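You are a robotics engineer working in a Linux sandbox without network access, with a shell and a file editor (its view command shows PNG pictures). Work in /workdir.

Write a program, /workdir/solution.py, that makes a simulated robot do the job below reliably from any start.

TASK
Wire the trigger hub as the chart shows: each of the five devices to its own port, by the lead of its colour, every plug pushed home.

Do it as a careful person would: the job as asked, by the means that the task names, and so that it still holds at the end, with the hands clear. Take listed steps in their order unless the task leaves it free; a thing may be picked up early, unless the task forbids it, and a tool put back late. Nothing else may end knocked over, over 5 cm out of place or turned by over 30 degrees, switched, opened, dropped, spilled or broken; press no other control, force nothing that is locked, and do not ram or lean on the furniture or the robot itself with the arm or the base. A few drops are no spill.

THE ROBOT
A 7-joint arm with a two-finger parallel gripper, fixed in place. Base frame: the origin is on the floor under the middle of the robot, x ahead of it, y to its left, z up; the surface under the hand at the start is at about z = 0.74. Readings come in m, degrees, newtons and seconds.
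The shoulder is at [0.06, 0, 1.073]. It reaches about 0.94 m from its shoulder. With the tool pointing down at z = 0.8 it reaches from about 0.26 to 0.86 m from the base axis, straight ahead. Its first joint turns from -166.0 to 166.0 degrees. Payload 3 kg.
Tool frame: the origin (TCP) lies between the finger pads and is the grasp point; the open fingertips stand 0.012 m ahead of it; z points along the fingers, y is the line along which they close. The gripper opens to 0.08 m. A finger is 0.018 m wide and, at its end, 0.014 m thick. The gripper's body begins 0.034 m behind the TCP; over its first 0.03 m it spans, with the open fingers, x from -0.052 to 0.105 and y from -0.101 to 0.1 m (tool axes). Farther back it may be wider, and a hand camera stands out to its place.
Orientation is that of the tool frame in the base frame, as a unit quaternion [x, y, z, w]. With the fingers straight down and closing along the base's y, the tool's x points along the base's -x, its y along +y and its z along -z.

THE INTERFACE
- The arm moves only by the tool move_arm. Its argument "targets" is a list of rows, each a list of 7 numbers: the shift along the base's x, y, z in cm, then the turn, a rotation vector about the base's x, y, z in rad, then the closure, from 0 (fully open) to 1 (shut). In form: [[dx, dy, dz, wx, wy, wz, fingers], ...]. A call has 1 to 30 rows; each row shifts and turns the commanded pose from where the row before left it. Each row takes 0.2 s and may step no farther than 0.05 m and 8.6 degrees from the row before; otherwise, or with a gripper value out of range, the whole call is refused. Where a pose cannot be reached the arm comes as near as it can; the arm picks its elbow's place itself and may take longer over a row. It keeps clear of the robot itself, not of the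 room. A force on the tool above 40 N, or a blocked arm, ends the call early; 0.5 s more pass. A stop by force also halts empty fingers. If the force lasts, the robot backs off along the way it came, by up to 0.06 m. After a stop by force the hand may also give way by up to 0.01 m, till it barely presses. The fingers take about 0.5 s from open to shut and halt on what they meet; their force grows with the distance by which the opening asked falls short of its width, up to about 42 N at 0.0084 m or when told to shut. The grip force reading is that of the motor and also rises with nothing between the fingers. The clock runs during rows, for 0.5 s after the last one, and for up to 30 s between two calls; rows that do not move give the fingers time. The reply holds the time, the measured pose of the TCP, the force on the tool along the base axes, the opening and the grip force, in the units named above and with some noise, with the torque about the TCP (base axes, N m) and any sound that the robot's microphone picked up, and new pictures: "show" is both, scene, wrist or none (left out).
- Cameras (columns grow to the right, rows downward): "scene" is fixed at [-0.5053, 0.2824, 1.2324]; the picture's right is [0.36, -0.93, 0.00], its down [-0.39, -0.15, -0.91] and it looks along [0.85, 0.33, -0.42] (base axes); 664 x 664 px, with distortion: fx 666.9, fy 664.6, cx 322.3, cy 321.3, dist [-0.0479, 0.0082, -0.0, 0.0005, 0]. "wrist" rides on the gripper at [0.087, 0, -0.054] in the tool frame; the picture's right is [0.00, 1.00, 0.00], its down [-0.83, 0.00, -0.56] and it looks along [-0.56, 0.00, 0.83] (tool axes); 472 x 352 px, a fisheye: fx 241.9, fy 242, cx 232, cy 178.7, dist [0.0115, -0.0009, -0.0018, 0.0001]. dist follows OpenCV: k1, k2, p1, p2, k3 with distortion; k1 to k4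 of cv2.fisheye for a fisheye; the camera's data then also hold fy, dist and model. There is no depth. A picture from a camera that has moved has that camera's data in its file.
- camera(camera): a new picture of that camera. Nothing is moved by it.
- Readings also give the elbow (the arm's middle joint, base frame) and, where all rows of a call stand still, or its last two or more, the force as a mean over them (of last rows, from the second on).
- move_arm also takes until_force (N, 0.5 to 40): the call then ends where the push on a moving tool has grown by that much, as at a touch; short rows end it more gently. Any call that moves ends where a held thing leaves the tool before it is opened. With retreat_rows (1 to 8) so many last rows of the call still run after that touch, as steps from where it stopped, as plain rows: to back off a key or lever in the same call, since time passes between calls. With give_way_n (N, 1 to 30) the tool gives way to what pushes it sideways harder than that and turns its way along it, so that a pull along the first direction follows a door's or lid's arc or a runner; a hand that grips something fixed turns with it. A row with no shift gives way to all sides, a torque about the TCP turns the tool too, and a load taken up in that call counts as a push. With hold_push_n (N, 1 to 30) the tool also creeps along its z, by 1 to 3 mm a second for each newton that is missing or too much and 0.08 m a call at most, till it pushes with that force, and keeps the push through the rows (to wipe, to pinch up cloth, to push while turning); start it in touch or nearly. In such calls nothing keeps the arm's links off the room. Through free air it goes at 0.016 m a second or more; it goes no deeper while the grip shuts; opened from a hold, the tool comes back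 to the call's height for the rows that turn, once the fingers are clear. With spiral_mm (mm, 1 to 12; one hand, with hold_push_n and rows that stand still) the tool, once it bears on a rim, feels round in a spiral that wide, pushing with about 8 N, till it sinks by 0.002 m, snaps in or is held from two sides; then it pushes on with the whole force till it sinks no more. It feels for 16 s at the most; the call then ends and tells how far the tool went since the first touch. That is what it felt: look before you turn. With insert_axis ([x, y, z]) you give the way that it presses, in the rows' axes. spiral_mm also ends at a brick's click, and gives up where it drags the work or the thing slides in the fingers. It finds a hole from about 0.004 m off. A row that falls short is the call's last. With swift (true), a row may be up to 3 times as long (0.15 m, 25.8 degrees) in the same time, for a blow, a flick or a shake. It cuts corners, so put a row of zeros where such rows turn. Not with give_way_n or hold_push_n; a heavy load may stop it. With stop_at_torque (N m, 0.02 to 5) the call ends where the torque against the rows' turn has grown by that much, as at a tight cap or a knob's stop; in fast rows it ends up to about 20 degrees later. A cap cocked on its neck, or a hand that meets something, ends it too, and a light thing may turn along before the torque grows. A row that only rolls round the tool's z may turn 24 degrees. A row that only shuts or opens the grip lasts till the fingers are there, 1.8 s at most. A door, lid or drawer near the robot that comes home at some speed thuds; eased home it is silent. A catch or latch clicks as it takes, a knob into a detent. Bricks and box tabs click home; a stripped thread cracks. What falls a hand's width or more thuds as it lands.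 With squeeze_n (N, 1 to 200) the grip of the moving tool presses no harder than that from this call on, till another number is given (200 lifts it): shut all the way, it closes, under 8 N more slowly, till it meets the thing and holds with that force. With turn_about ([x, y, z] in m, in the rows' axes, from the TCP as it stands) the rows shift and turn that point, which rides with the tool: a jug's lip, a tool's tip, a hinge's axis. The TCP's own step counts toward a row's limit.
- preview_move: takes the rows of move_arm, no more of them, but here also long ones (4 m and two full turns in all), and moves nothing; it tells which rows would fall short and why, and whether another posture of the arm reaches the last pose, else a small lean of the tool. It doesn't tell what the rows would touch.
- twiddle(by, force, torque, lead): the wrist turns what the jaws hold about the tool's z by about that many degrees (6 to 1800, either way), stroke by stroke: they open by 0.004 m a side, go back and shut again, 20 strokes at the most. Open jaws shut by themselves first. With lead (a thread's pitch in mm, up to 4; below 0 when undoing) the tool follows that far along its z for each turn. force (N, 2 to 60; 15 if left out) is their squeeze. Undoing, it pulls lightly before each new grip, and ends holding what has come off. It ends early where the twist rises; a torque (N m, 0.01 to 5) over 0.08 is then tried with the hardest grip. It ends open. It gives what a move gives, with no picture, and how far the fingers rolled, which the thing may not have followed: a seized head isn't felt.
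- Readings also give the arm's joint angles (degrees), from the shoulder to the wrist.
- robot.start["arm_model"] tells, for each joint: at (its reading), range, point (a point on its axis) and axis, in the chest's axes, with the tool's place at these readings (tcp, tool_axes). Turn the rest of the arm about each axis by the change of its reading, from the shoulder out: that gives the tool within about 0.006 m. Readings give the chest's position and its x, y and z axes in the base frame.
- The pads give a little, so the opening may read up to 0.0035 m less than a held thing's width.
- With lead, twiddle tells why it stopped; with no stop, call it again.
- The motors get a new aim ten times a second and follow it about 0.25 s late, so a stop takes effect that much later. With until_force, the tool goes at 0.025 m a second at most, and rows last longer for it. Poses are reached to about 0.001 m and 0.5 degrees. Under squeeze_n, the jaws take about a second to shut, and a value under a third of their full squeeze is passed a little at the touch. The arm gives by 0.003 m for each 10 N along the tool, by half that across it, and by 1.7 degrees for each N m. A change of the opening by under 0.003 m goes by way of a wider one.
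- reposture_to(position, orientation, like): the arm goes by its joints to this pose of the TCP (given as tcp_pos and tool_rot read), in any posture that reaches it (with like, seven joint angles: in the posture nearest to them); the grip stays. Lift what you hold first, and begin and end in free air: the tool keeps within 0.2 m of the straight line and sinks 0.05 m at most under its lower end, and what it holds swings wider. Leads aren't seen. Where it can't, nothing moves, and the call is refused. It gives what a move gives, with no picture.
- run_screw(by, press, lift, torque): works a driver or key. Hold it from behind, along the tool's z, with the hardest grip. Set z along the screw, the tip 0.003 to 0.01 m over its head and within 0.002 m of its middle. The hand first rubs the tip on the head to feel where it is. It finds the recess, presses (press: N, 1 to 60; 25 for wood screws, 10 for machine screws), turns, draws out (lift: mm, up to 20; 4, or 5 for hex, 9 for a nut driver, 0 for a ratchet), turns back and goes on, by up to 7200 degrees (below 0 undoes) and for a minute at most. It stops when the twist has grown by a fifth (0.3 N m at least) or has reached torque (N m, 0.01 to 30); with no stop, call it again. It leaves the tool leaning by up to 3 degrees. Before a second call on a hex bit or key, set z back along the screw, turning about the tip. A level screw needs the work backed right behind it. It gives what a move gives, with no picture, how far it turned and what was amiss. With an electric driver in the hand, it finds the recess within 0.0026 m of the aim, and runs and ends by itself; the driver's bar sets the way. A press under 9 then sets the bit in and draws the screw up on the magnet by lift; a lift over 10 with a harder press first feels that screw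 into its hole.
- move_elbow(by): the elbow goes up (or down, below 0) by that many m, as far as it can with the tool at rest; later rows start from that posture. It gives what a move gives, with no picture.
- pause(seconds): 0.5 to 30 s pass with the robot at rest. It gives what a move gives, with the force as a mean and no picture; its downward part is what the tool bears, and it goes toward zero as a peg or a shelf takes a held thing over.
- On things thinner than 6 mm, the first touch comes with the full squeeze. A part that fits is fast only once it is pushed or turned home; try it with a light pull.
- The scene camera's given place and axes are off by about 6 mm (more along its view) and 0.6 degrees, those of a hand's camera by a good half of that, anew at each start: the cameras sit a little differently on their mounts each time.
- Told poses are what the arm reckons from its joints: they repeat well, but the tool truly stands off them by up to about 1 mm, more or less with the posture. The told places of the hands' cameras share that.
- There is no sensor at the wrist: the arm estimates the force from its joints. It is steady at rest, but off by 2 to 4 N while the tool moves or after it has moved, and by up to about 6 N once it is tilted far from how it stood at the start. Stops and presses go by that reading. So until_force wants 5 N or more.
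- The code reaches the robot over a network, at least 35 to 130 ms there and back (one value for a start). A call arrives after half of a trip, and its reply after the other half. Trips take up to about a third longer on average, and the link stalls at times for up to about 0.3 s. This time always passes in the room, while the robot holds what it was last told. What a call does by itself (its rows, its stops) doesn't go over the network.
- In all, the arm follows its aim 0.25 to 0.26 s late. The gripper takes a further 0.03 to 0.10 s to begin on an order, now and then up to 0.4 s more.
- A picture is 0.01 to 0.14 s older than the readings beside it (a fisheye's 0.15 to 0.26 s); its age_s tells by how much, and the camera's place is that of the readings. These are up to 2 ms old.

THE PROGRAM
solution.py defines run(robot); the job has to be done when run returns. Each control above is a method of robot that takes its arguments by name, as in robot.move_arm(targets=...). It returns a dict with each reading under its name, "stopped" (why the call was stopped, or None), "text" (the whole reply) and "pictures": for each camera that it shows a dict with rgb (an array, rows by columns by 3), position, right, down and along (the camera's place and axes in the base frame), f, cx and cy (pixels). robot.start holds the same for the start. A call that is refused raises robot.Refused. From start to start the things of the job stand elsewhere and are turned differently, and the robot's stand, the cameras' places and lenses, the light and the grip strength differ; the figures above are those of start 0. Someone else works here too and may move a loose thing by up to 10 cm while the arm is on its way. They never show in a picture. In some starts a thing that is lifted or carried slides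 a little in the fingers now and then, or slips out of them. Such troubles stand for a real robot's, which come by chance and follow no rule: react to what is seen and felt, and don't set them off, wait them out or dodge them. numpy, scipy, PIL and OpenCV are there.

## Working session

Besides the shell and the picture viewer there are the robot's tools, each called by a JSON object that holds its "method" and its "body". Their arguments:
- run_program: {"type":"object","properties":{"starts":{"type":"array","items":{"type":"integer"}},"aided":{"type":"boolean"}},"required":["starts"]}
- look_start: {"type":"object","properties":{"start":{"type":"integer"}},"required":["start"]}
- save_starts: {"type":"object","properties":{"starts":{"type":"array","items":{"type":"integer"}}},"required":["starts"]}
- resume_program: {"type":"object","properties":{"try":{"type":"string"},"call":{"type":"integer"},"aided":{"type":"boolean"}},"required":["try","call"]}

Start 0 reads:
time_s: 0.0
tcp_pos: [0.2378, 0.4977, 1.0034]
tool_rot: [-0.001, 1.0, 0.0, 0.0]
force: [0.0, 0.0, 0.0]
wrist_torque: [0.0, 0.0, 0.0]
grip_width: 0.08
gripper_force: 0.0
joint angles: [69.1, 1.3, 1.3, 127.5, -0.1, 51.2, 70.3]
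elbow: [0.0901, 0.084, 1.3872]
chest position: [-0.0001, 0.0, 1.0729]
chest axes: [[1.0, 0.0, 0.0], [0.0, 1.0, 0.0], [0.0, 0.0, 1.0]]
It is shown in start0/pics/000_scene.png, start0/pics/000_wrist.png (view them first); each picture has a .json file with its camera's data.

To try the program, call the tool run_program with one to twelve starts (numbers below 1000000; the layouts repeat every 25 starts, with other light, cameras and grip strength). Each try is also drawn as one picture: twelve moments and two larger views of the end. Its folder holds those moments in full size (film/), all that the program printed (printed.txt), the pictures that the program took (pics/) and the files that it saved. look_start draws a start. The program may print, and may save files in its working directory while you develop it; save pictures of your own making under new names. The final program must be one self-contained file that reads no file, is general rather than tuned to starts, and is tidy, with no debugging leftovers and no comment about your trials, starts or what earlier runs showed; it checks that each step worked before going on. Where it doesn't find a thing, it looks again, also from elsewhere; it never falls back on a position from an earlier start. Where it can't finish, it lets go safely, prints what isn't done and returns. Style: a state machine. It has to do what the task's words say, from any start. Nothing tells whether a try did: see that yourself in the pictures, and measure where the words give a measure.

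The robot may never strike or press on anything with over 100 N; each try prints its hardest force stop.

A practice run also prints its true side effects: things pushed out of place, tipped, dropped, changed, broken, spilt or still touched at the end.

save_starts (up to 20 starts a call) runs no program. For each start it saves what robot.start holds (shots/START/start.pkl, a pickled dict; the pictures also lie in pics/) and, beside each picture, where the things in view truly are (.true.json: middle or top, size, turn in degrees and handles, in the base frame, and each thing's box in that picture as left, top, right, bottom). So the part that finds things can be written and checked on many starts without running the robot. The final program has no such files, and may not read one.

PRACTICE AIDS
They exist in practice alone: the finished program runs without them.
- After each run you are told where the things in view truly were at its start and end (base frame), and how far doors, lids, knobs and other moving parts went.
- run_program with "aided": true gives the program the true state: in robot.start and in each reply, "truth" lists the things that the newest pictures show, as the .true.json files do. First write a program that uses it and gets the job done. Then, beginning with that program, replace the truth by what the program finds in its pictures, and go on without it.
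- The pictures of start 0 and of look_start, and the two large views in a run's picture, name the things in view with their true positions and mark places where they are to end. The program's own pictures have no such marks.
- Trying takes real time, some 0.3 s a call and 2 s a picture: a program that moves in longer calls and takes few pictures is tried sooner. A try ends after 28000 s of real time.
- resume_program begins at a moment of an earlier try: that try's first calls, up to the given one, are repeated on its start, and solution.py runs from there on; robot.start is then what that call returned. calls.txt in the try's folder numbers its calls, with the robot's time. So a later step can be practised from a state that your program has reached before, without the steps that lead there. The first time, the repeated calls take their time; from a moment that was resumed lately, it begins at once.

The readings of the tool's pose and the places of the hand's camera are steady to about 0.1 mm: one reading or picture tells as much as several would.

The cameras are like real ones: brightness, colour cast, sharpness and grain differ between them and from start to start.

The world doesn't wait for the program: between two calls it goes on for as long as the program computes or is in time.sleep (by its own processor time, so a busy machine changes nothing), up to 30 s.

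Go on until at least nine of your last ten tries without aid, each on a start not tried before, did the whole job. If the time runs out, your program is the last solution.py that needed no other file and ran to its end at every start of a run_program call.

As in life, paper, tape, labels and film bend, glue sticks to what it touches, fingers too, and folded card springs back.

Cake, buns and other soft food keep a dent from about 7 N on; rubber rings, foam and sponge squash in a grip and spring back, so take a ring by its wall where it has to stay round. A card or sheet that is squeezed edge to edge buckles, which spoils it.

```bash
cd /workdir; ls -laR . | head -50; cat start0/pics/*.json; nproc; free -g; python3 -c "import cv2, scipy, numpy; print(cv2.__version__, scipy.__version__, numpy.__version__)"; pip list 2>/dev/null
```

```text
.:
total 16
drwxr-xr-x  4 agent agent 4096 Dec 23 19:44 .
drwxr-xr-x 22 root  root  4096 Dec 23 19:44 ..
drwxr-xr-x  2 agent agent 4096 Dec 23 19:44 pics
drwxr-xr-x  3 agent agent 4096 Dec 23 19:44 start0

./pics:
total 8
drwxr-xr-x 2 agent agent 4096 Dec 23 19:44 .
drwxr-xr-x 4 agent agent 4096 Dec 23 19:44 ..

./start0:
total 12
drwxr-xr-x 3 agent agent 4096 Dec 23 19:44 .
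drwxr-xr-x 4 agent agent 4096 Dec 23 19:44 ..
drwxr-xr-x 2 agent agent 4096 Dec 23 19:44 pics

./start0/pics:
total 880
drwxr-xr-x 2 agent agent   4096 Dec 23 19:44 .
drwxr-xr-x 3 agent agent   4096 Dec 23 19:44 ..
-rw-r--r-- 1 agent agent    273 Jan  1  1970 000_scene.json
-rw-r--r-- 1 agent agent 609906 Jan  1  1970 000_scene.png
-rw-r--r-- 1 agent agent    272 Jan  1  1970 000_wrist.json
-rw-r--r-- 1 agent agent 272305 Jan  1  1970 000_wrist.png
{"position": [-0.5053, 0.2824, 1.2324], "right": [0.3617, -0.9323, 0.0], "down": [-0.3893, -0.151, -0.9086], "along": [0.8471, 0.3287, -0.4176], "f": 666.9, "cx": 322.3, "cy": 321.3, "fy": 664.6, "dist": [-0.0479, 0.0082, -0.0, 0.0005, 0], "model": "radial", "age_s": 0.08}{"position": [0.1521, 0.4973, 1.0562], "right": [0.0012, 1.0, -0.0001], "down": [0.8271, -0.0009, 0.562], "along": [0.562, -0.0007, -0.8271], "f": 241.9, "cx": 232.0, "cy": 178.7, "fy": 242.0, "dist": [0.0115, -0.0009, -0.0018, 0.0001], "model": "fisheye", "age_s": 0.194}2
               total        used        free      shared  buff/cache   available
Mem:               3           0           3           0           0           3
Swap:              0           0           0
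4.12.0 1.16.1 2.3.5
```

View /workdir/start0/pics/000_scene.png

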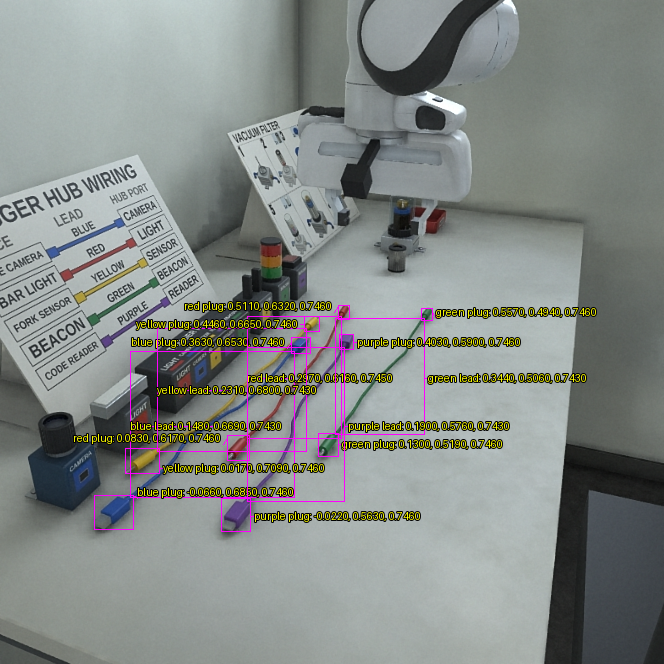

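View /workdir/start0/pics/000_wrist.png

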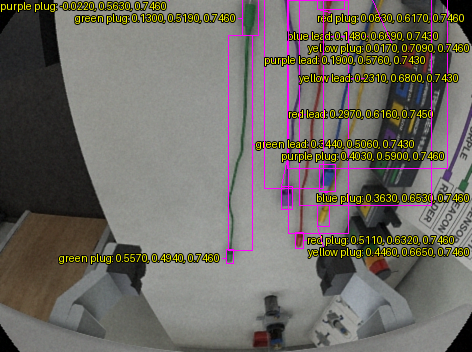

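{"method": "save_starts", "body": {"starts": [0,1,2,3,4,5,6,7,8,9,10,11]}}

```text
shots/0: start.pkl, pics/000_scene.true.json, pics/000_wrist.true.json
shots/1: start.pkl, pics/000_scene.true.json, pics/000_wrist.true.json
shots/2: start.pkl, pics/000_scene.true.json, pics/000_wrist.true.json
shots/3: start.pkl, pics/000_scene.true.json, pics/000_wrist.true.json
shots/4: start.pkl, pics/000_scene.true.json, pics/000_wrist.true.json
shots/5: start.pkl, pics/000_scene.true.json, pics/000_wrist.true.json
shots/6: start.pkl, pics/000_scene.true.json, pics/000_wrist.true.json
shots/7: start.pkl, pics/000_scene.true.json, pics/000_wrist.true.json
shots/8: start.pkl, pics/000_scene.true.json, pics/000_wrist.true.json
shots/9: start.pkl, pics/000_scene.true.json, pics/000_wrist.true.json
shots/10: start.pkl, pics/000_scene.true.json, pics/000_wrist.true.json
shots/11: start.pkl, pics/000_scene.true.json, pics/000_wrist.true.json
```

{"method": "look_start", "body": {"start": 1}}

```text
time_s: 0.0
tcp_pos: [0.4007, 0.0915, 1.0685]
tool_rot: [0.0, 1.0, 0.001, 0.001]
force: [0.0, 0.0, 0.0]
wrist_torque: [0.0, 0.0, 0.0]
grip_width: 0.0801
gripper_force: 0.1
joint angles: [14.6, -35.2, 0.3, 152.6, 0.3, 62.4, 14.7]
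elbow: [-0.0512, -0.0279, 1.379]
chest position: [-0.0001, 0.0001, 1.073]
chest axes: [[1.0, 0.0, 0.0], [0.0, 1.0, 0.0], [0.0, 0.0, 1.0]]
pictures: runs/002_start1/pics/000_scene.png, runs/002_start1/pics/000_wrist.png
```

```bash
cd /workdir; ls -R shots/0; cat shots/0/pics/000_scene.true.json; echo; python3 -c "
import pickle
d=pickle.load(open('shots/0/start.pkl','rb'))
for k,v in d.items():
    if k=='pictures':
        for c,p in v.items(): print(c,{a:(b if a!='rgb' else b.shape) for a,b in p.items()})
    else: print(k,v)
"
```

```text
shots/0:
pics
start.pkl

shots/0/pics:
000_scene.json
000_scene.png
000_scene.true.json
000_wrist.json
000_wrist.png
000_wrist.true.json
{"time_s": 0.0, "things": [{"name": "blue lead", "centre": [0.148, 0.669, 0.743], "corners": [[-0.043, 0.683, 0.746], [0.339, 0.654, 0.746], [0.339, 0.654, 0.746], [-0.043, 0.683, 0.746]], "top_z": 0.746, "box": [130, 351, 294, 497]}, {"name": "blue plug", "centre": [-0.066, 0.685, 0.746], "size": [0.017, 0.013, 0.051], "yaw": 85.0, "tilt": 90, "foot_top_z": [0.74, 0.753], "box": [94, 495, 133, 529]}, {"name": "blue plug", "centre": [0.363, 0.653, 0.746], "size": [0.017, 0.013, 0.051], "yaw": -93.0, "tilt": 90, "foot_top_z": [0.74, 0.753], "box": [291, 337, 310, 353]}, {"name": "red lead", "centre": [0.297, 0.616, 0.745], "corners": [[0.105, 0.617, 0.746], [0.105, 0.617, 0.746], [0.489, 0.63, 0.746], [0.489, 0.63, 0.746]], "top_z": 0.748, "box": [247, 316, 341, 438]}, {"name": "red plug", "centre": [0.083, 0.617, 0.746], "size": [0.013, 0.013, 0.048], "yaw": -92.0, "tilt": 90, "foot_top_z": [0.738, 0.755], "box": [227, 435, 249, 460]}, {"name": "red plug", "centre": [0.511, 0.632, 0.746], "size": [0.013, 0.013, 0.048], "yaw": 95.0, "tilt": 90, "foot_top_z": [0.738, 0.755], "box": [338, 305, 349, 319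]}, {"name": "yellow lead", "centre": [0.231, 0.68, 0.743], "corners": [[0.04, 0.704, 0.746], [0.422, 0.667, 0.746], [0.422, 0.667, 0.746], [0.04, 0.704, 0.746]], "top_z": 0.746, "box": [157, 328, 306, 451]}, {"name": "yellow plug", "centre": [0.446, 0.665, 0.746], "size": [0.013, 0.013, 0.052], "yaw": -93.0, "tilt": 90, "foot_top_z": [0.739, 0.754], "box": [304, 316, 319, 331]}, {"name": "yellow plug", "centre": [0.017, 0.709, 0.746], "size": [0.013, 0.013, 0.052], "yaw": 79.0, "tilt": 90, "foot_top_z": [0.739, 0.754], "box": [125, 448, 159, 473]}, {"name": "green lead", "centre": [0.344, 0.506, 0.743], "corners": [[0.152, 0.517, 0.746], [0.535, 0.495, 0.746], [0.535, 0.495, 0.746], [0.152, 0.517, 0.746]], "top_z": 0.746, "box": [335, 318, 424, 434]}, {"name": "green plug", "centre": [0.557, 0.494, 0.746], "size": [0.013, 0.013, 0.048], "yaw": -93.0, "tilt": 90, "foot_top_z": [0.739, 0.754], "box": [421, 308, 432, 320]}, {"name": "green plug", "centre": [0.13, 0.519, 0.746], "size": [0.013, 0.013, 0.048], "yaw": 87.0, "tilt": 90, "foot_top_z": [0.739, 0.754], "box": [318, 433, 338, 456]}, {"name": "purple lead", "centre": [0.19, 0.576, 0.743], "corners": [[0.0, 0.562, 0.746], [0.0, 0.562, 0.746], [0.382, 0.587, 0.746], [0.382, 0.587, 0.746]], "top_z": 0.746, "box": [247, 347, 344, 501]}, {"name": "purple plug", "centre": [0.403, 0.59, 0.746], "size": [0.017, 0.013, 0.047], "yaw": -84.0, "tilt": 90, "foot_top_z": [0.74, 0.753], "box": [339, 334, 353, 349]}, {"name": "purple plug", "centre": [-0.022, 0.563, 0.746], "size": [0.017, 0.013, 0.047], "yaw": 89.0, "tilt": 90, "foot_top_z": [0.74, 0.753], "box": [221, 498, 250, 531]}]}
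stopped None
text time_s: 0.0
tcp_pos: [0.2378, 0.4977, 1.0034]
tool_rot: [-0.001, 1.0, 0.0, 0.0]
force: [0.0, 0.0, 0.0]
wrist_torque: [0.0, 0.0, 0.0]
grip_width: 0.08
gripper_force: 0.0
joint angles: [69.1, 1.3, 1.3, 127.5, -0.1, 51.2, 70.3]
elbow: [0.0901, 0.084, 1.3872]
chest position: [-0.0001, 0.0, 1.0729]
chest axes: [[1.0, 0.0, 0.0], [0.0, 1.0, 0.0], [0.0, 0.0, 1.0]]
time_s 0.0
tcp_pos [0.2378, 0.4977, 1.0034]
tool_rot [-0.001, 1.0, 0.0, 0.0]
force [0.0, 0.0, 0.0]
wrist_torque [0.0, 0.0, 0.0]
grip_width 0.08
gripper_force 0.0
joint angles [69.1, 1.3, 1.3, 127.5, -0.1, 51.2, 70.3]
elbow [0.0901, 0.084, 1.3872]
chest position [-0.0001, 0.0, 1.0729]
chest axes [[1.0, 0.0, 0.0], [0.0, 1.0, 0.0], [0.0, 0.0, 1.0]]
scene {'position': array([-0.5053,  0.2824,  1.2324]), 'right': array([ 0.3617, -0.9323,  0.    ]), 'down': array([-0.3893, -0.151 , -0.9086]), 'along': array([ 0.8471,  0.3287, -0.4176]), 'f': 666.9, 'cx': 322.3, 'cy': 321.3, 'fy': 664.6, 'dist': array([-0.0479,  0.0082, -0.    ,  0.0005,  0.    ]), 'model': 'radial', 'age_s': 0.08, 'rgb': (664, 664, 3)}
wrist {'position': array([0.1521, 0.4973, 1.0562]), 'right': array([ 1.2e-03,  1.0e+00, -1.0e-04]), 'down': array([ 0.8271, -0.0009,  0.562 ]), 'along': array([ 5.620e-01, -7.000e-04, -8.271e-01]), 'f': 241.9, 'cx': 232.0, 'cy': 178.7, 'fy': 242.0, 'dist': array([ 0.0115, -0.0009, -0.0018,  0.0001]), 'model': 'fisheye', 'age_s': 0.194, 'rgb': (352, 472, 3)}
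arm_model {'at': [69.1, 1.29, 1.26, 127.52, -0.06, 51.18, 70.34], 'range': [[-164.0, 164.0], [-99.0, 99.0], [-164.0, 164.0], [6.0, 174.0], [-164.0, 164.0], [-33.0, 179.0], [-209.0, 119.0]], 'point': [[0.06, 0.0, 0.0], [0.06, 0.0, 0.0], [0.0625, 0.0066, 0.3159], [0.0903, 0.0843, 0.3141], [0.2082, 0.4148, 0.1377], [0.2082, 0.4148, 0.1377], [0.2377, 0.4977, 0.0307]], 'axis': [[0.0, 0.0, 1.0], [-0.9342, 0.3568, 0.0], [0.008, 0.021, 0.9997], [-0.9418, 0.3362, 0.0005], [0.2617, 0.7339, -0.6268], [-0.942, 0.3356, -0.0004], [0.0004, -0.0001, -1.0]], 'slides': [False, False, False, False, False, False, False], 'tcp': [0.2378, 0.4977, -0.0693], 'tool_axes': [[-1.0, -0.0009, -0.0004], [-0.0009, 1.0, -0.0001], [0.0004, -0.0001, -1.0]]}
```

View /workdir/shots/0/pics/000_scene.png

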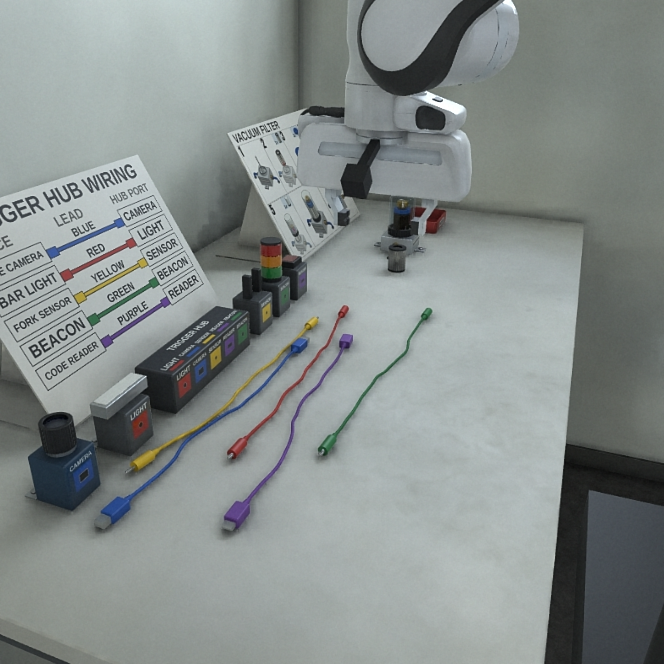

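View /workdir/shots/1/pics/000_scene.png

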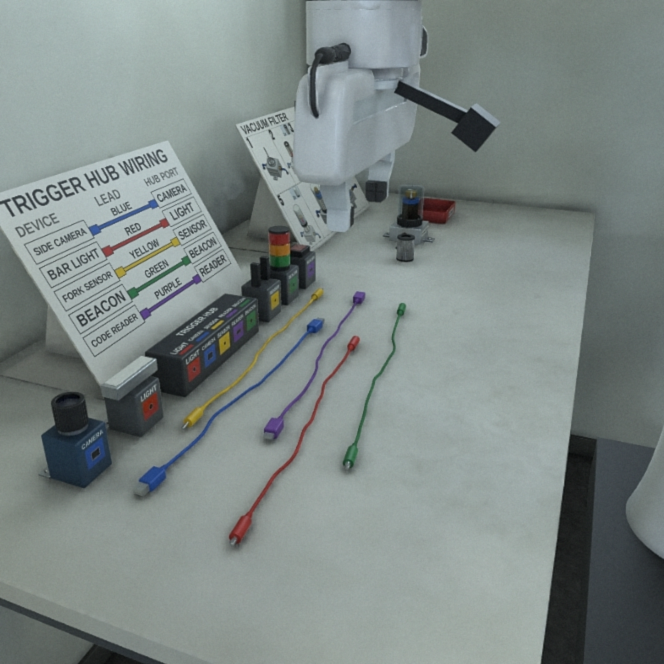

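```bash
cd /workdir; mkdir -p tmp; python3 -c "
import pickle,cv2,numpy as np,json
for g,ss in enumerate([(2,3,4,5),(6,7,8,9)]):
    ims=[cv2.imread(f'shots/{s}/pics/000_scene.png') for s in ss]
    cv2.imwrite(f'tmp/m{g}.png',np.vstack([np.hstack(ims[:2]),np.hstack(ims[2:])]))
for s in range(12):
    d=pickle.load(open(f'shots/{s}/start.pkl','rb'))
    p=d['pictures']['scene']
    print(s,d['tcp_pos'],d['tool_rot'],d['joint angles'],p['position'],p['along'],p['rgb'].shape, d['pictures']['wrist']['rgb'].shape,d['pictures']['wrist']['f'], d['chest position'])
    t=json.load(open(f'shots/{s}/pics/000_scene.true.json'))
    print('   ',[(x['name'][:3],x['centre'][:2],x['yaw']) for x in t['things'] if 'plug' in x['name']], [x['name'] for x in t['things'] if 'plug' not in x['name'] and 'lead' not in x['name']])
"
```

```text
0 [0.2378, 0.4977, 1.0034] [-0.001, 1.0, 0.0, 0.0] [69.1, 1.3, 1.3, 127.5, -0.1, 51.2, 70.3] [-0.5053  0.2824  1.2324] [ 0.8471  0.3287 -0.4176] (664, 664, 3) (352, 472, 3) 241.9 [-0.0001, 0.0, 1.0729]
    [('blu', [-0.066, 0.685], 85.0), ('blu', [0.363, 0.653], -93.0), ('red', [0.083, 0.617], -92.0), ('red', [0.511, 0.632], 95.0), ('yel', [0.446, 0.665], -93.0), ('yel', [0.017, 0.709], 79.0), ('gre', [0.557, 0.494], -93.0), ('gre', [0.13, 0.519], 87.0), ('pur', [0.403, 0.59], -84.0), ('pur', [-0.022, 0.563], 89.0)] []
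1 [0.4007, 0.0915, 1.0685] [0.0, 1.0, 0.001, 0.001] [14.6, -35.2, 0.3, 152.6, 0.3, 62.4, 14.7] [0.2234 0.6221 1.2151] [ 0.3315 -0.8467 -0.4162] (664, 664, 3) (352, 472, 3) 241.9 [-0.0001, 0.0001, 1.073]
    [('blu', [0.617, 0.143], -2.0), ('blu', [0.6, -0.287], 178.0), ('red', [0.49, 0.175], 4.0), ('red', [0.522, -0.251], -176.0), ('yel', [0.647, -0.412], -179.0), ('yel', [0.641, 0.02], 1.0), ('gre', [0.488, -0.402], -172.0), ('gre', [0.429, 0.022], 8.0), ('pur', [0.572, -0.423], -175.0), ('pur', [0.536, 0.002], 5.0)] []
2 [0.389, 0.1301, 1.08] [0.0, 1.0, -0.001, 0.0] [25.0, -35.5, -3.1, 151.0, -2.1, 64.6, 23.4] [ 0.1584 -0.9515  1.2386] [ 0.428   0.8024 -0.416 ] (664, 664, 3) (352, 472, 3) 241.9 [0.0001, -0.0001, 1.0729]
    [('blu', [0.636, 0.11], -6.0), ('blu', [0.59, -0.319], 174.0), ('red', [0.473, 0.075], 7.0), ('red', [0.527, -0.349], -173.0), ('yel', [0.61, -0.527], -179.0), ('yel', [0.605, -0.095], 3.0), ('gre', [0.493, -0.48], -167.0), ('gre', [0.398, -0.063], 13.0), ('pur', [0.557, -0.414], 180.0), ('pur', [0.559, 0.013], 0.0)] []
3 [0.0856, 0.5077, 1.0527] [-0.004, 1.0, 0.001, 0.002] [71.7, -5.8, 15.1, 128.0, 1.6, 57.5, 85.5] [0.9779 0.2317 1.1409] [-0.8581  0.3845 -0.3404] (664, 664, 3) (352, 472, 3) 241.9 [-0.0, 0.0002, 1.0729]
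    [('blu', [0.032, 0.636], 88.0), ('blu', [0.463, 0.624], -92.0), ('red', [-0.176, 0.567], 89.0), ('red', [0.251, 0.559], -91.0), ('yel', [0.525, 0.66], -93.0), ('yel', [0.094, 0.684], 87.0), ('gre', [0.557, 0.545], -86.0), ('gre', [0.131, 0.516], 94.0), ('pur', [0.449, 0.586], -91.0), ('pur', [0.022, 0.596], 89.0)] []
4 [0.1022, 0.4609, 1.075] [-0.001, 1.0, -0.001, 0.0] [70.7, -15.0, 13.4, 134.1, 3.9, 60.6, 81.6] [-0.6455  0.2943  1.1165] [ 0.8998  0.3243 -0.2919] (664, 664, 3) (352, 472, 3) 241.9 [-0.0, 0.0001, 1.073]
    [('blu', [-0.131, 0.641], 89.0), ('blu', [0.3, 0.63], -91.0), ('red', [-0.113, 0.488], 98.0), ('red', [0.307, 0.554], -83.0), ('yel', [0.385, 0.645], -94.0), ('yel', [-0.046, 0.675], 86.0), ('gre', [0.258, 0.503], -102.0), ('gre', [-0.161, 0.578], 82.0), ('pur', [0.424, 0.583], -90.0), ('pur', [-0.003, 0.583], 90.0)] []
5 [0.073, 0.5396, 1.064] [-0.001, 1.0, 0.0, 0.0] [86.4, -0.9, 2.2, 120.7, 0.1, 60.2, 88.5] [0.874  0.2768 1.1078] [-0.9005  0.3533 -0.2536] (664, 664, 3) (352, 472, 3) 241.9 [-0.0, 0.0001, 1.0731]
    [('blu', [-0.244, 0.585], 97.0), ('blu', [0.185, 0.634], -84.0), ('red', [-0.177, 0.549], 81.0), ('red', [0.245, 0.479], -96.0), ('yel', [0.328, 0.634], -94.0), ('yel', [-0.103, 0.664], 86.0), ('gre', [0.216, 0.556], -64.0), ('gre', [-0.191, 0.481], 85.0), ('pur', [0.272, 0.588], -89.0), ('pur', [-0.152, 0.622], 79.0)] ['wiring chart']
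6 [0.175, -0.3562, 1.0389] [0.0, 1.0, 0.001, -0.001] [-71.0, -28.6, -1.0, 152.2, -0.6, 56.5, -71.6] [0.1284 0.458  1.2616] [ 0.4767 -0.7634 -0.4359] (664, 664, 3) (352, 472, 3) 241.9 [0.0, -0.0, 1.0729]
    [('blu', [0.583, 0.049], 2.0), ('blu', [0.617, -0.381], -174.0), ('red', [0.533, 0.043], -5.0), ('red', [0.565, -0.379], -162.0), ('yel', [0.638, -0.373], -175.0), ('yel', [0.627, 0.059], 0.0), ('gre', [0.533, -0.546], -171.0), ('gre', [0.464, -0.125], 10.0), ('pur', [0.622, -0.557], -168.0), ('pur', [0.534, -0.14], 12.0)] []
7 [-0.0389, 0.4329, 1.008] [0.0, 1.0, -0.001, 0.0] [56.2, -18.5, 46.0, 142.6, 16.9, 51.9, 90.0] [0.8394 0.3032 1.0607] [-0.9198  0.3208 -0.226 ] (664, 664, 3) (352, 472, 3) 241.9 [-0.0001, 0.0, 1.0731]
    [('blu', [-0.27, 0.626], 100.0), ('blu', [0.155, 0.698], -80.0), ('red', [-0.217, 0.55], 91.0), ('red', [0.211, 0.561], -89.0), ('yel', [0.341, 0.588], -103.0), ('yel', [-0.079, 0.689], 77.0), ('gre', [0.275, 0.524], -78.0), ('gre', [-0.143, 0.433], 102.0), ('pur', [0.265, 0.628], -90.0), ('pur', [-0.161, 0.599], 92.0)] []
8 [0.3294, -0.3555, 1.0865] [0.0, 1.0, 0.001, 0.001] [0.6, -28.1, -48.3, 134.9, -22.4, 66.4, -34.6] [ 0.1868 -0.8111  1.0966] [ 0.4003  0.8762 -0.2682] (664, 664, 3) (352, 472, 3) 241.9 [0.0, 0.0, 1.073]
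    [('blu', [0.626, 0.249], -7.0), ('blu', [0.596, -0.182], 177.0), ('red', [0.507, 0.193], 0.0), ('red', [0.508, -0.234], -180.0), ('yel', [0.541, -0.333], 169.0), ('yel', [0.627, 0.09], -11.0), ('gre', [0.435, -0.308], -179.0), ('gre', [0.426, 0.12], 1.0), ('pur', [0.591, -0.32], -175.0), ('pur', [0.53, 0.102], 8.0)] ['new element']
9 [0.4113, -0.1613, 1.0905] [0.0, 1.0, 0.001, 0.0] [-23.4, -29.4, -1.1, 145.0, -0.5, 64.5, -24.2] [ 0.0636 -0.8145  1.1945] [ 0.5554  0.7549 -0.3489] (664, 664, 3) (352, 472, 3) 241.9 [-0.0, 0.0001, 1.0728]
    [('blu', [0.633, 0.21], -6.0), ('blu', [0.586, -0.219], 174.0), ('red', [0.496, 0.133], 1.0), ('red', [0.502, -0.294], -179.0), ('yel', [0.621, -0.392], 176.0), ('yel', [0.65, 0.039], -4.0), ('gre', [0.415, -0.296], 174.0), ('gre', [0.462, 0.129], -6.0), ('pur', [0.54, -0.276], 176.0), ('pur', [0.573, 0.15], -4.0)] []
10 [0.4315, 0.2218, 1.0656] [0.0, 1.0, 0.0, 0.0] [29.1, -19.4, 1.7, 140.3, 0.6, 59.2, 30.3] [ 0.2585 -0.9388  1.2424] [ 0.3002  0.8553 -0.4224] (664, 664, 3) (352, 472, 3) 241.9 [-0.0001, -0.0, 1.0731]
    [('blu', [0.615, -0.002], -2.0), ('blu', [0.602, -0.433], 178.0), ('red', [0.468, 0.089], 6.0), ('red', [0.515, -0.335], -174.0), ('yel', [0.64, -0.437], 179.0), ('yel', [0.647, -0.005], -1.0), ('gre', [0.451, -0.402], -176.0), ('gre', [0.421, 0.025], 4.0), ('pur', [0.525, -0.425], 179.0), ('pur', [0.535, 0.002], -1.0)] []
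11 [-0.1937, 0.3619, 1.0198] [0.0, 1.0, 0.0, -0.001] [54.1, -37.6, 66.6, 140.1, 39.0, 63.1, 95.3] [-0.7356  0.2796  1.1704] [ 0.8729  0.332  -0.3577] (664, 664, 3) (352, 472, 3) 241.9 [0.0001, 0.0, 1.073]
    [('blu', [-0.252, 0.616], 90.0), ('blu', [0.179, 0.619], -88.0), ('red', [-0.272, 0.579], 87.0), ('red', [0.155, 0.56], -93.0), ('yel', [0.315, 0.678], -93.0), ('yel', [-0.117, 0.698], 87.0), ('gre', [0.282, 0.556], -85.0), ('gre', [-0.144, 0.522], 95.0), ('pur', [0.323, 0.62], -83.0), ('pur', [-0.102, 0.578], 96.0)] []
```

View /workdir/tmp/m0.png

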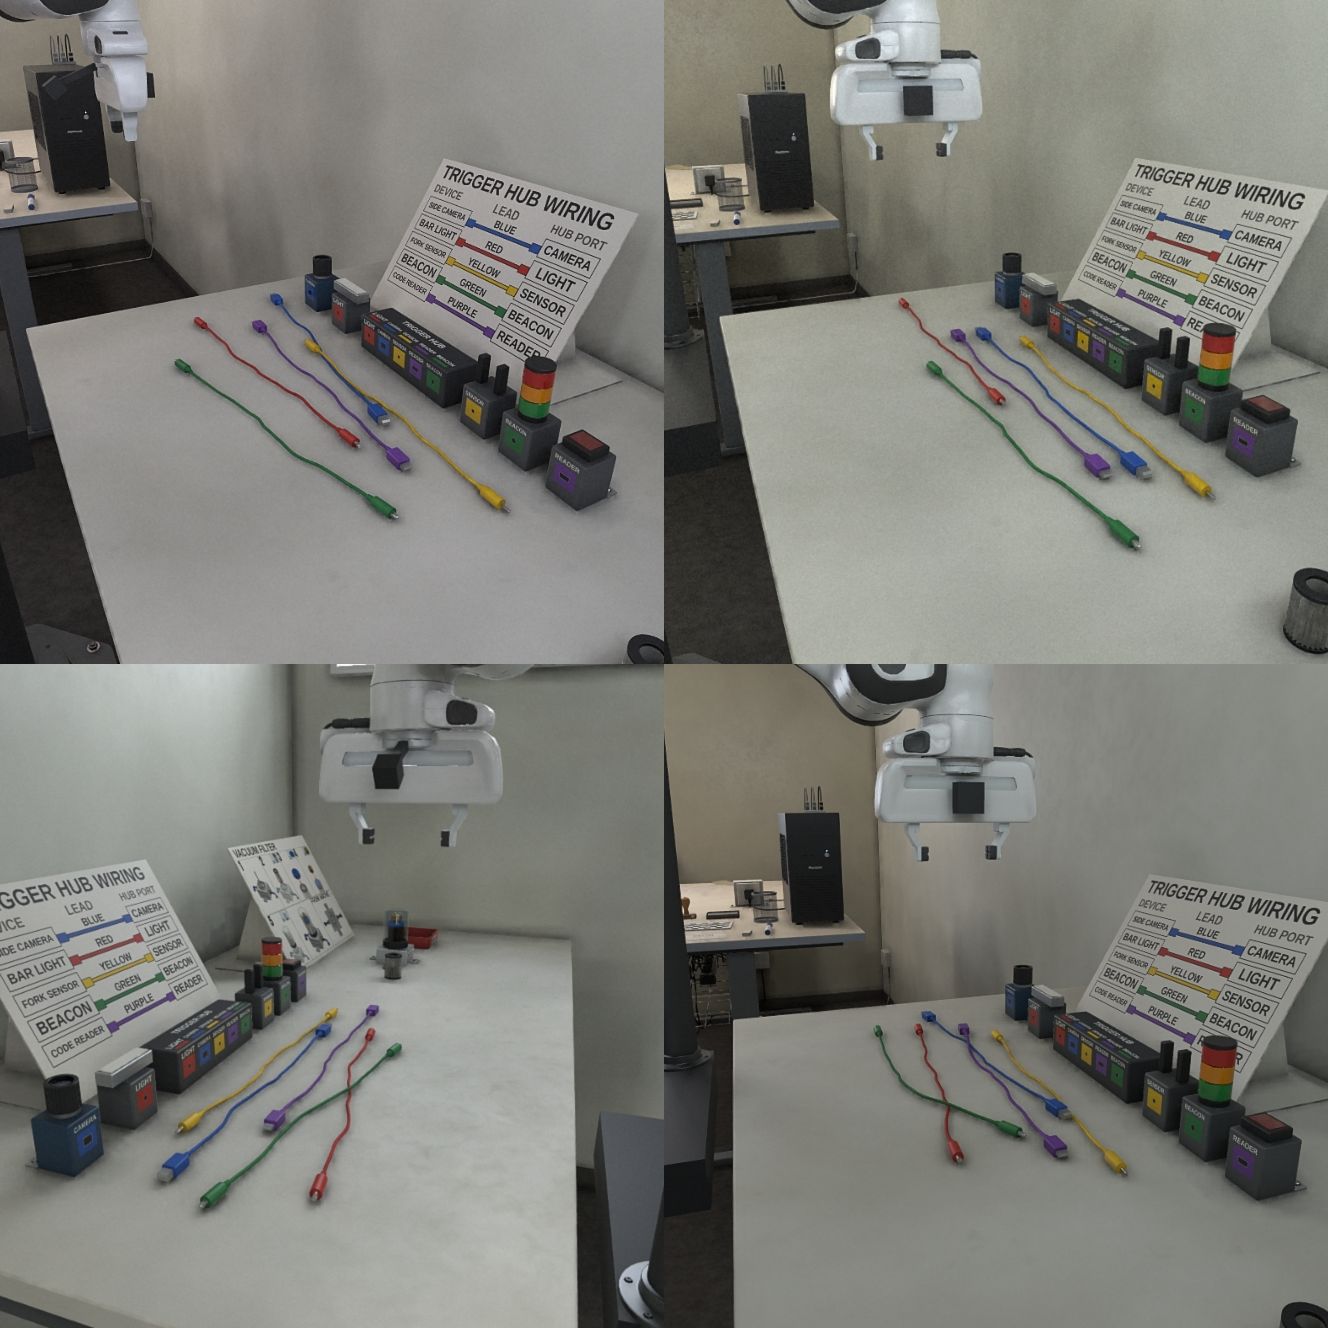

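View /workdir/tmp/m1.png

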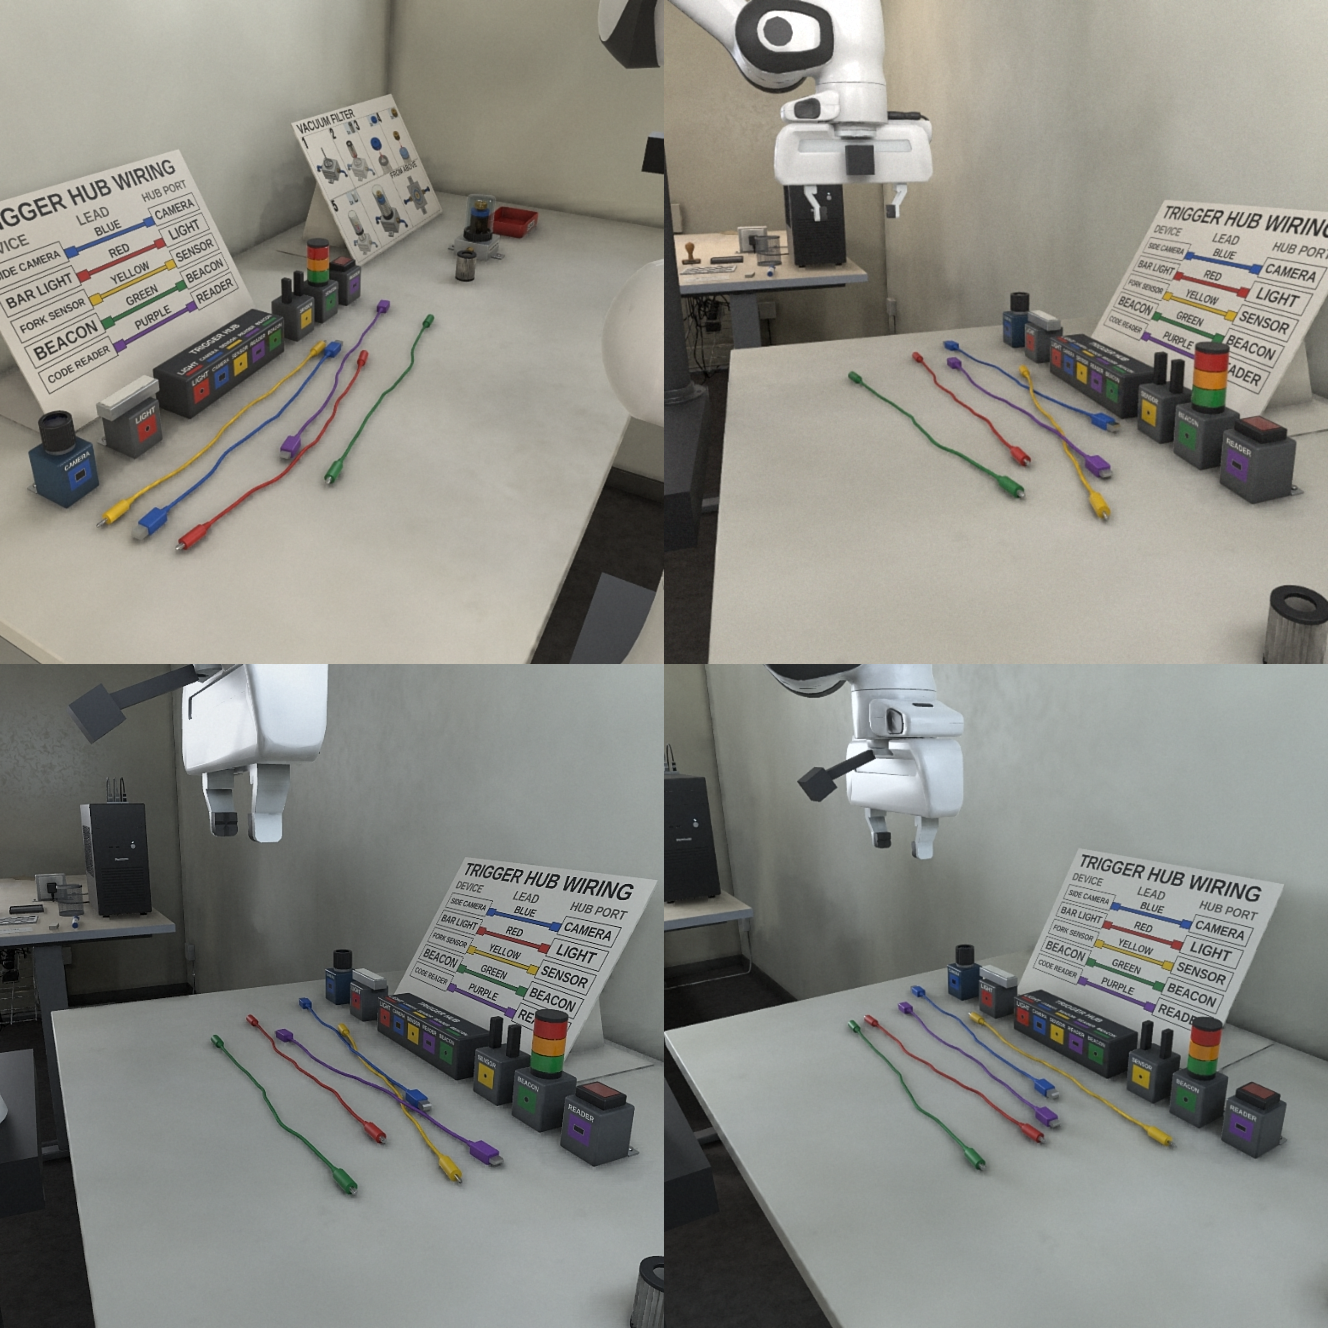

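```bash
cd /workdir; mkdir -p dev; cat > dev/cam.py <<'EOF'
import numpy as np, cv2, json, pickle
class Cam:
    def __init__(s, d):
        s.p=np.array(d['position'],float)
        R=np.array([d['right'],d['down'],d['along']],float)
        u,_,vt=np.linalg.svd(R); s.R=u@vt
        s.fx=d['f']; s.fy=d.get('fy',d['f']); s.cx=d['cx']; s.cy=d['cy']
        s.dist=np.array(d['dist'],float); s.fish=d['model']=='fisheye'
        s.rgb=d.get('rgb')
    def project(s,P):
        P=np.asarray(P,float); c=(P-s.p)@s.R.T
        x,y,z=c[...,0],c[...,1],c[...,2]; k=s.dist
        if s.fish:
            r=np.hypot(x,y)+1e-12; t=np.arctan2(r,z); t2=t*t
            td=t*(1+t2*(k[0]+t2*(k[1]+t2*(k[2]+t2*k[3]))))
            a,b=x*td/r,y*td/r
        else:
            x=x/z;y=y/z;r2=x*x+y*y; g=1+r2*(k[0]+r2*(k[1]+r2*k[4]))
            a=x*g+2*k[2]*x*y+k[3]*(r2+2*x*x); b=y*g+k[2]*(r2+2*y*y)+2*k[3]*x*y
        return np.stack([a*s.fx+s.cx,b*s.fy+s.cy],-1)
    def ray(s,uv):
        uv=np.asarray(uv,float); a=(uv[...,0]-s.cx)/s.fx; b=(uv[...,1]-s.cy)/s.fy; k=s.dist
        if s.fish:
            td=np.hypot(a,b)+1e-12; t=td.copy()
            for _ in range(8):
                t2=t*t; t=td/(1+t2*(k[0]+t2*(k[1]+t2*(k[2]+t2*k[3]))))
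            c=np.stack([a/td*np.sin(t),b/td*np.sin(t),np.cos(t)],-1)
        else:
            x,y=a.copy(),b.copy()
            for _ in range(10):
                r2=x*x+y*y; g=1+r2*(k[0]+r2*(k[1]+r2*k[4]))
                x,y=(a-2*k[2]*x*y-k[3]*(r2+2*x*x))/g,(b-k[2]*(r2+2*y*y)-2*k[3]*x*y)/g
            c=np.stack([x,y,np.ones_like(x)],-1); c/=np.linalg.norm(c,axis=-1,keepdims=True)
        return c@s.R
    def onz(s,uv,z):
        d=s.ray(uv); return s.p+d*((z-s.p[2])/d[...,2])[...,None]
    def onplane(s,uv,p0,n):
        d=s.ray(uv); return s.p+d*(((np.asarray(p0)-s.p)@n)/(d@n))[...,None]
def load(png):
    d=json.load(open(png[:-4]+'.json')); d['rgb']=cv2.imread(png)[...,::-1].copy(); return Cam(d)
def tri(cs,uvs):
    A=np.zeros((3,3));b=np.zeros(3)
    for c,uv in zip(cs,uvs):
        d=c.ray(uv); M=np.eye(3)-np.outer(d,d); A+=M; b+=M@c.p
    return np.linalg.solve(A,b)
EOF
cd dev; python3 -c "
from cam import *
c=load('../shots/1/pics/000_scene.png')
for n,uv in dict(camFL=(80,487),camFR=(111,464),lightFL=(136,436),lightFR=(164,417),hubFL=(184,397),hubFR=(259,328),senFL=(267,320),readFR=(315,281)).items(): print(n,c.onz(uv,0.74).round(3))
import cv2
im=cv2.imread('../shots/1/pics/000_scene.png')[210:560,20:420]
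cv2.imwrite('../tmp/a.png',cv2.resize(im,None,fx=3,fy=3,interpolation=cv2.INTER_CUBIC))
"
```

```text
camFL [0.69  0.165 0.74 ]
camFR [0.685 0.117 0.74 ]
lightFL [0.692 0.058 0.74 ]
lightFR [0.684 0.008 0.74 ]
hubFL [ 0.687 -0.045  0.74 ]
hubFR [ 0.69  -0.281  0.74 ]
senFL [ 0.691 -0.315  0.74 ]
readFR [ 0.684 -0.515  0.74 ]
```

View /workdir/tmp/a.png

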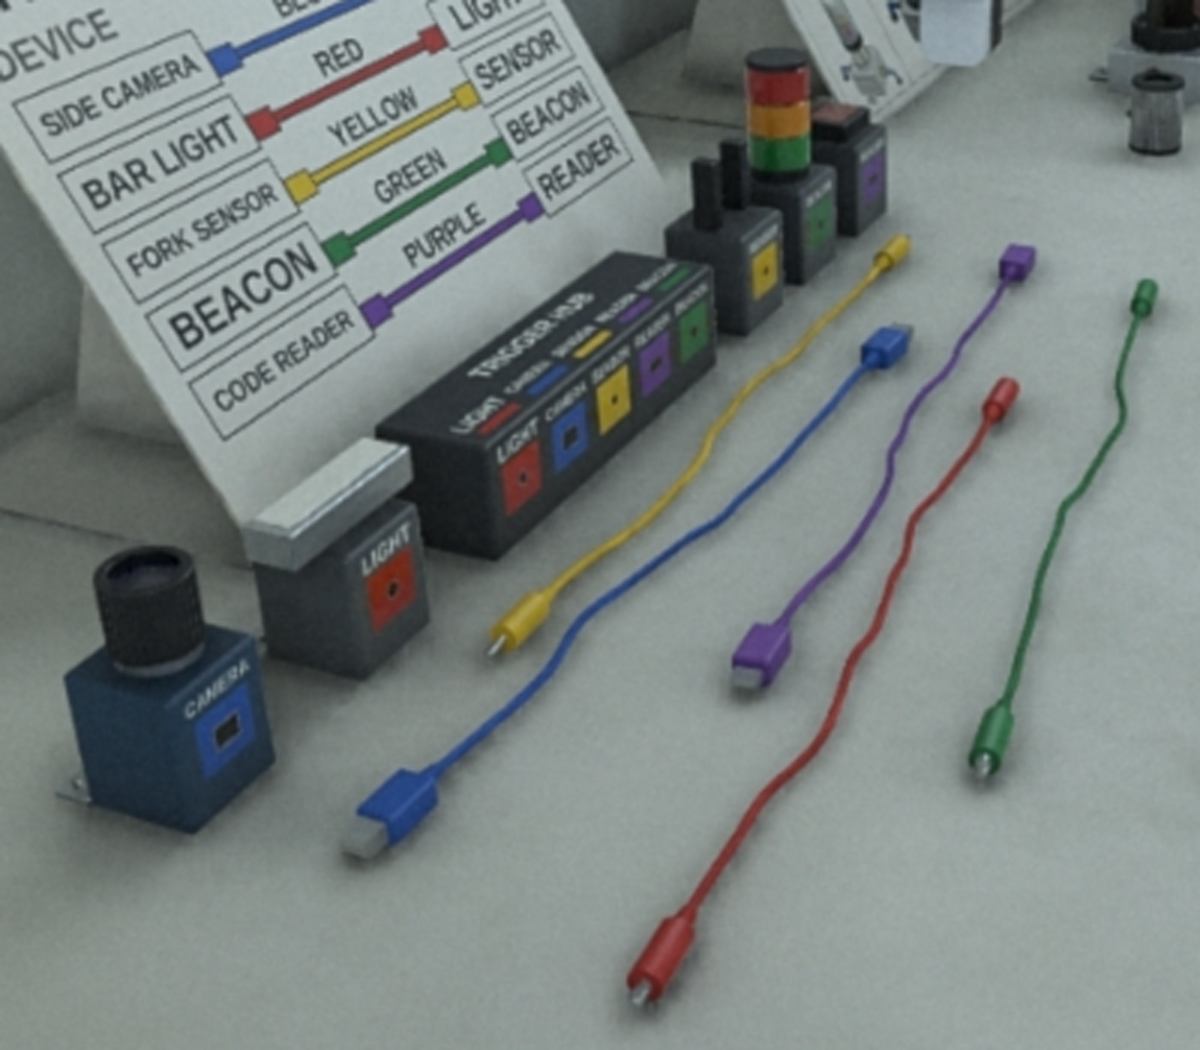

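```bash
cd /workdir; cat > dev/base.py <<'EOF'
import numpy as np
from scipy.spatial.transform import Rotation as Rot
def frame(yaw, pitch=0.0):
    return (Rot.from_euler('z',yaw,degrees=True)*Rot.from_euler('y',-pitch,degrees=True)).as_matrix()@np.diag([-1.,1,-1])
class Arm:
    def __init__(s,robot):
        s.r=robot; s.last=robot.start; s.p=np.array(s.last['tcp_pos']); s.R=Rot.from_quat(s.last['tool_rot']).as_matrix(); s.g=0.0
    def go(s,p=None,R=None,g=None,step=0.04,show=None,hold=0,**kw):
        p=s.p if p is None else np.array(p,float); R=s.R if R is None else R; g=s.g if g is None else g
        d=p-s.p; w=Rot.from_matrix(R@s.R.T).as_rotvec()
        n=max(1,int(np.ceil(max(np.linalg.norm(d)/step,np.linalg.norm(w)/0.14))))
        rows=[[*(d/n*100),*(w/n),g]]*n+[[0,0,0,0,0,0,g]]*hold
        rows=[[float(x) for x in r] for r in rows]
        while rows:
            k=dict(kw)
            if show and len(rows)<=30: k['show']=show
            s.last=s.r.move_arm(targets=rows[:30],**k); rows=rows[30:]
        s.p,s.R,s.g=p,R,g
        l=s.last
        print('go',p.round(4),'err',((np.array(l['tcp_pos'])-p)*1000).round(1),np.degrees(Rot.from_matrix(Rot.from_quat(l['tool_rot']).as_matrix()@R.T).as_rotvec()).round(2),l['stopped'],l['force'],l['grip_width'],l['gripper_force'],l['joint angles'],l['time_s'])
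        return l
EOF
cat dev/base.py > solution.py; cat >> solution.py <<'EOF'
def run(robot):
    a=Arm(robot)
    a.go([0.5,0.0,0.98],frame(0,-20),show='wrist',hold=1)
    print(a.last['text'])
    a.go([0.56,-0.25,0.98],frame(0,-20),show='wrist',hold=1)
    a.go([0.6,0.14,0.85],frame(0,0),show='wrist',hold=1)
    for y in (0.14,0.033,-0.07,-0.16,-0.25,-0.34,-0.41,-0.49):
        a.go([0.64,y,0.80],frame(0,15),show='wrist',hold=1)
    a.go([0.62,-0.3,0.82],frame(0,0),show='both',hold=1)
    a.go([0.60,-0.287,0.78],frame(-92,0),show='both',hold=1)
    a.go([0.647,-0.412,0.87],frame(-89,0),show='wrist',hold=1)
    a.go([0.572,-0.423,0.78],frame(-85,0),show='wrist',hold=1)
    a.go([0.488,-0.402,0.78],frame(-82,0),show='wrist',hold=1)
    a.go([0.522,-0.251,0.78],frame(-86,0),show='both',hold=1)
    a.go(g=1.0,show='both',hold=2)
    a.go([0.522,-0.251,0.85],frame(0,0),g=0.75,show='both',hold=2)
    print(a.last['text'])
EOF
```

```text
(no output)
```

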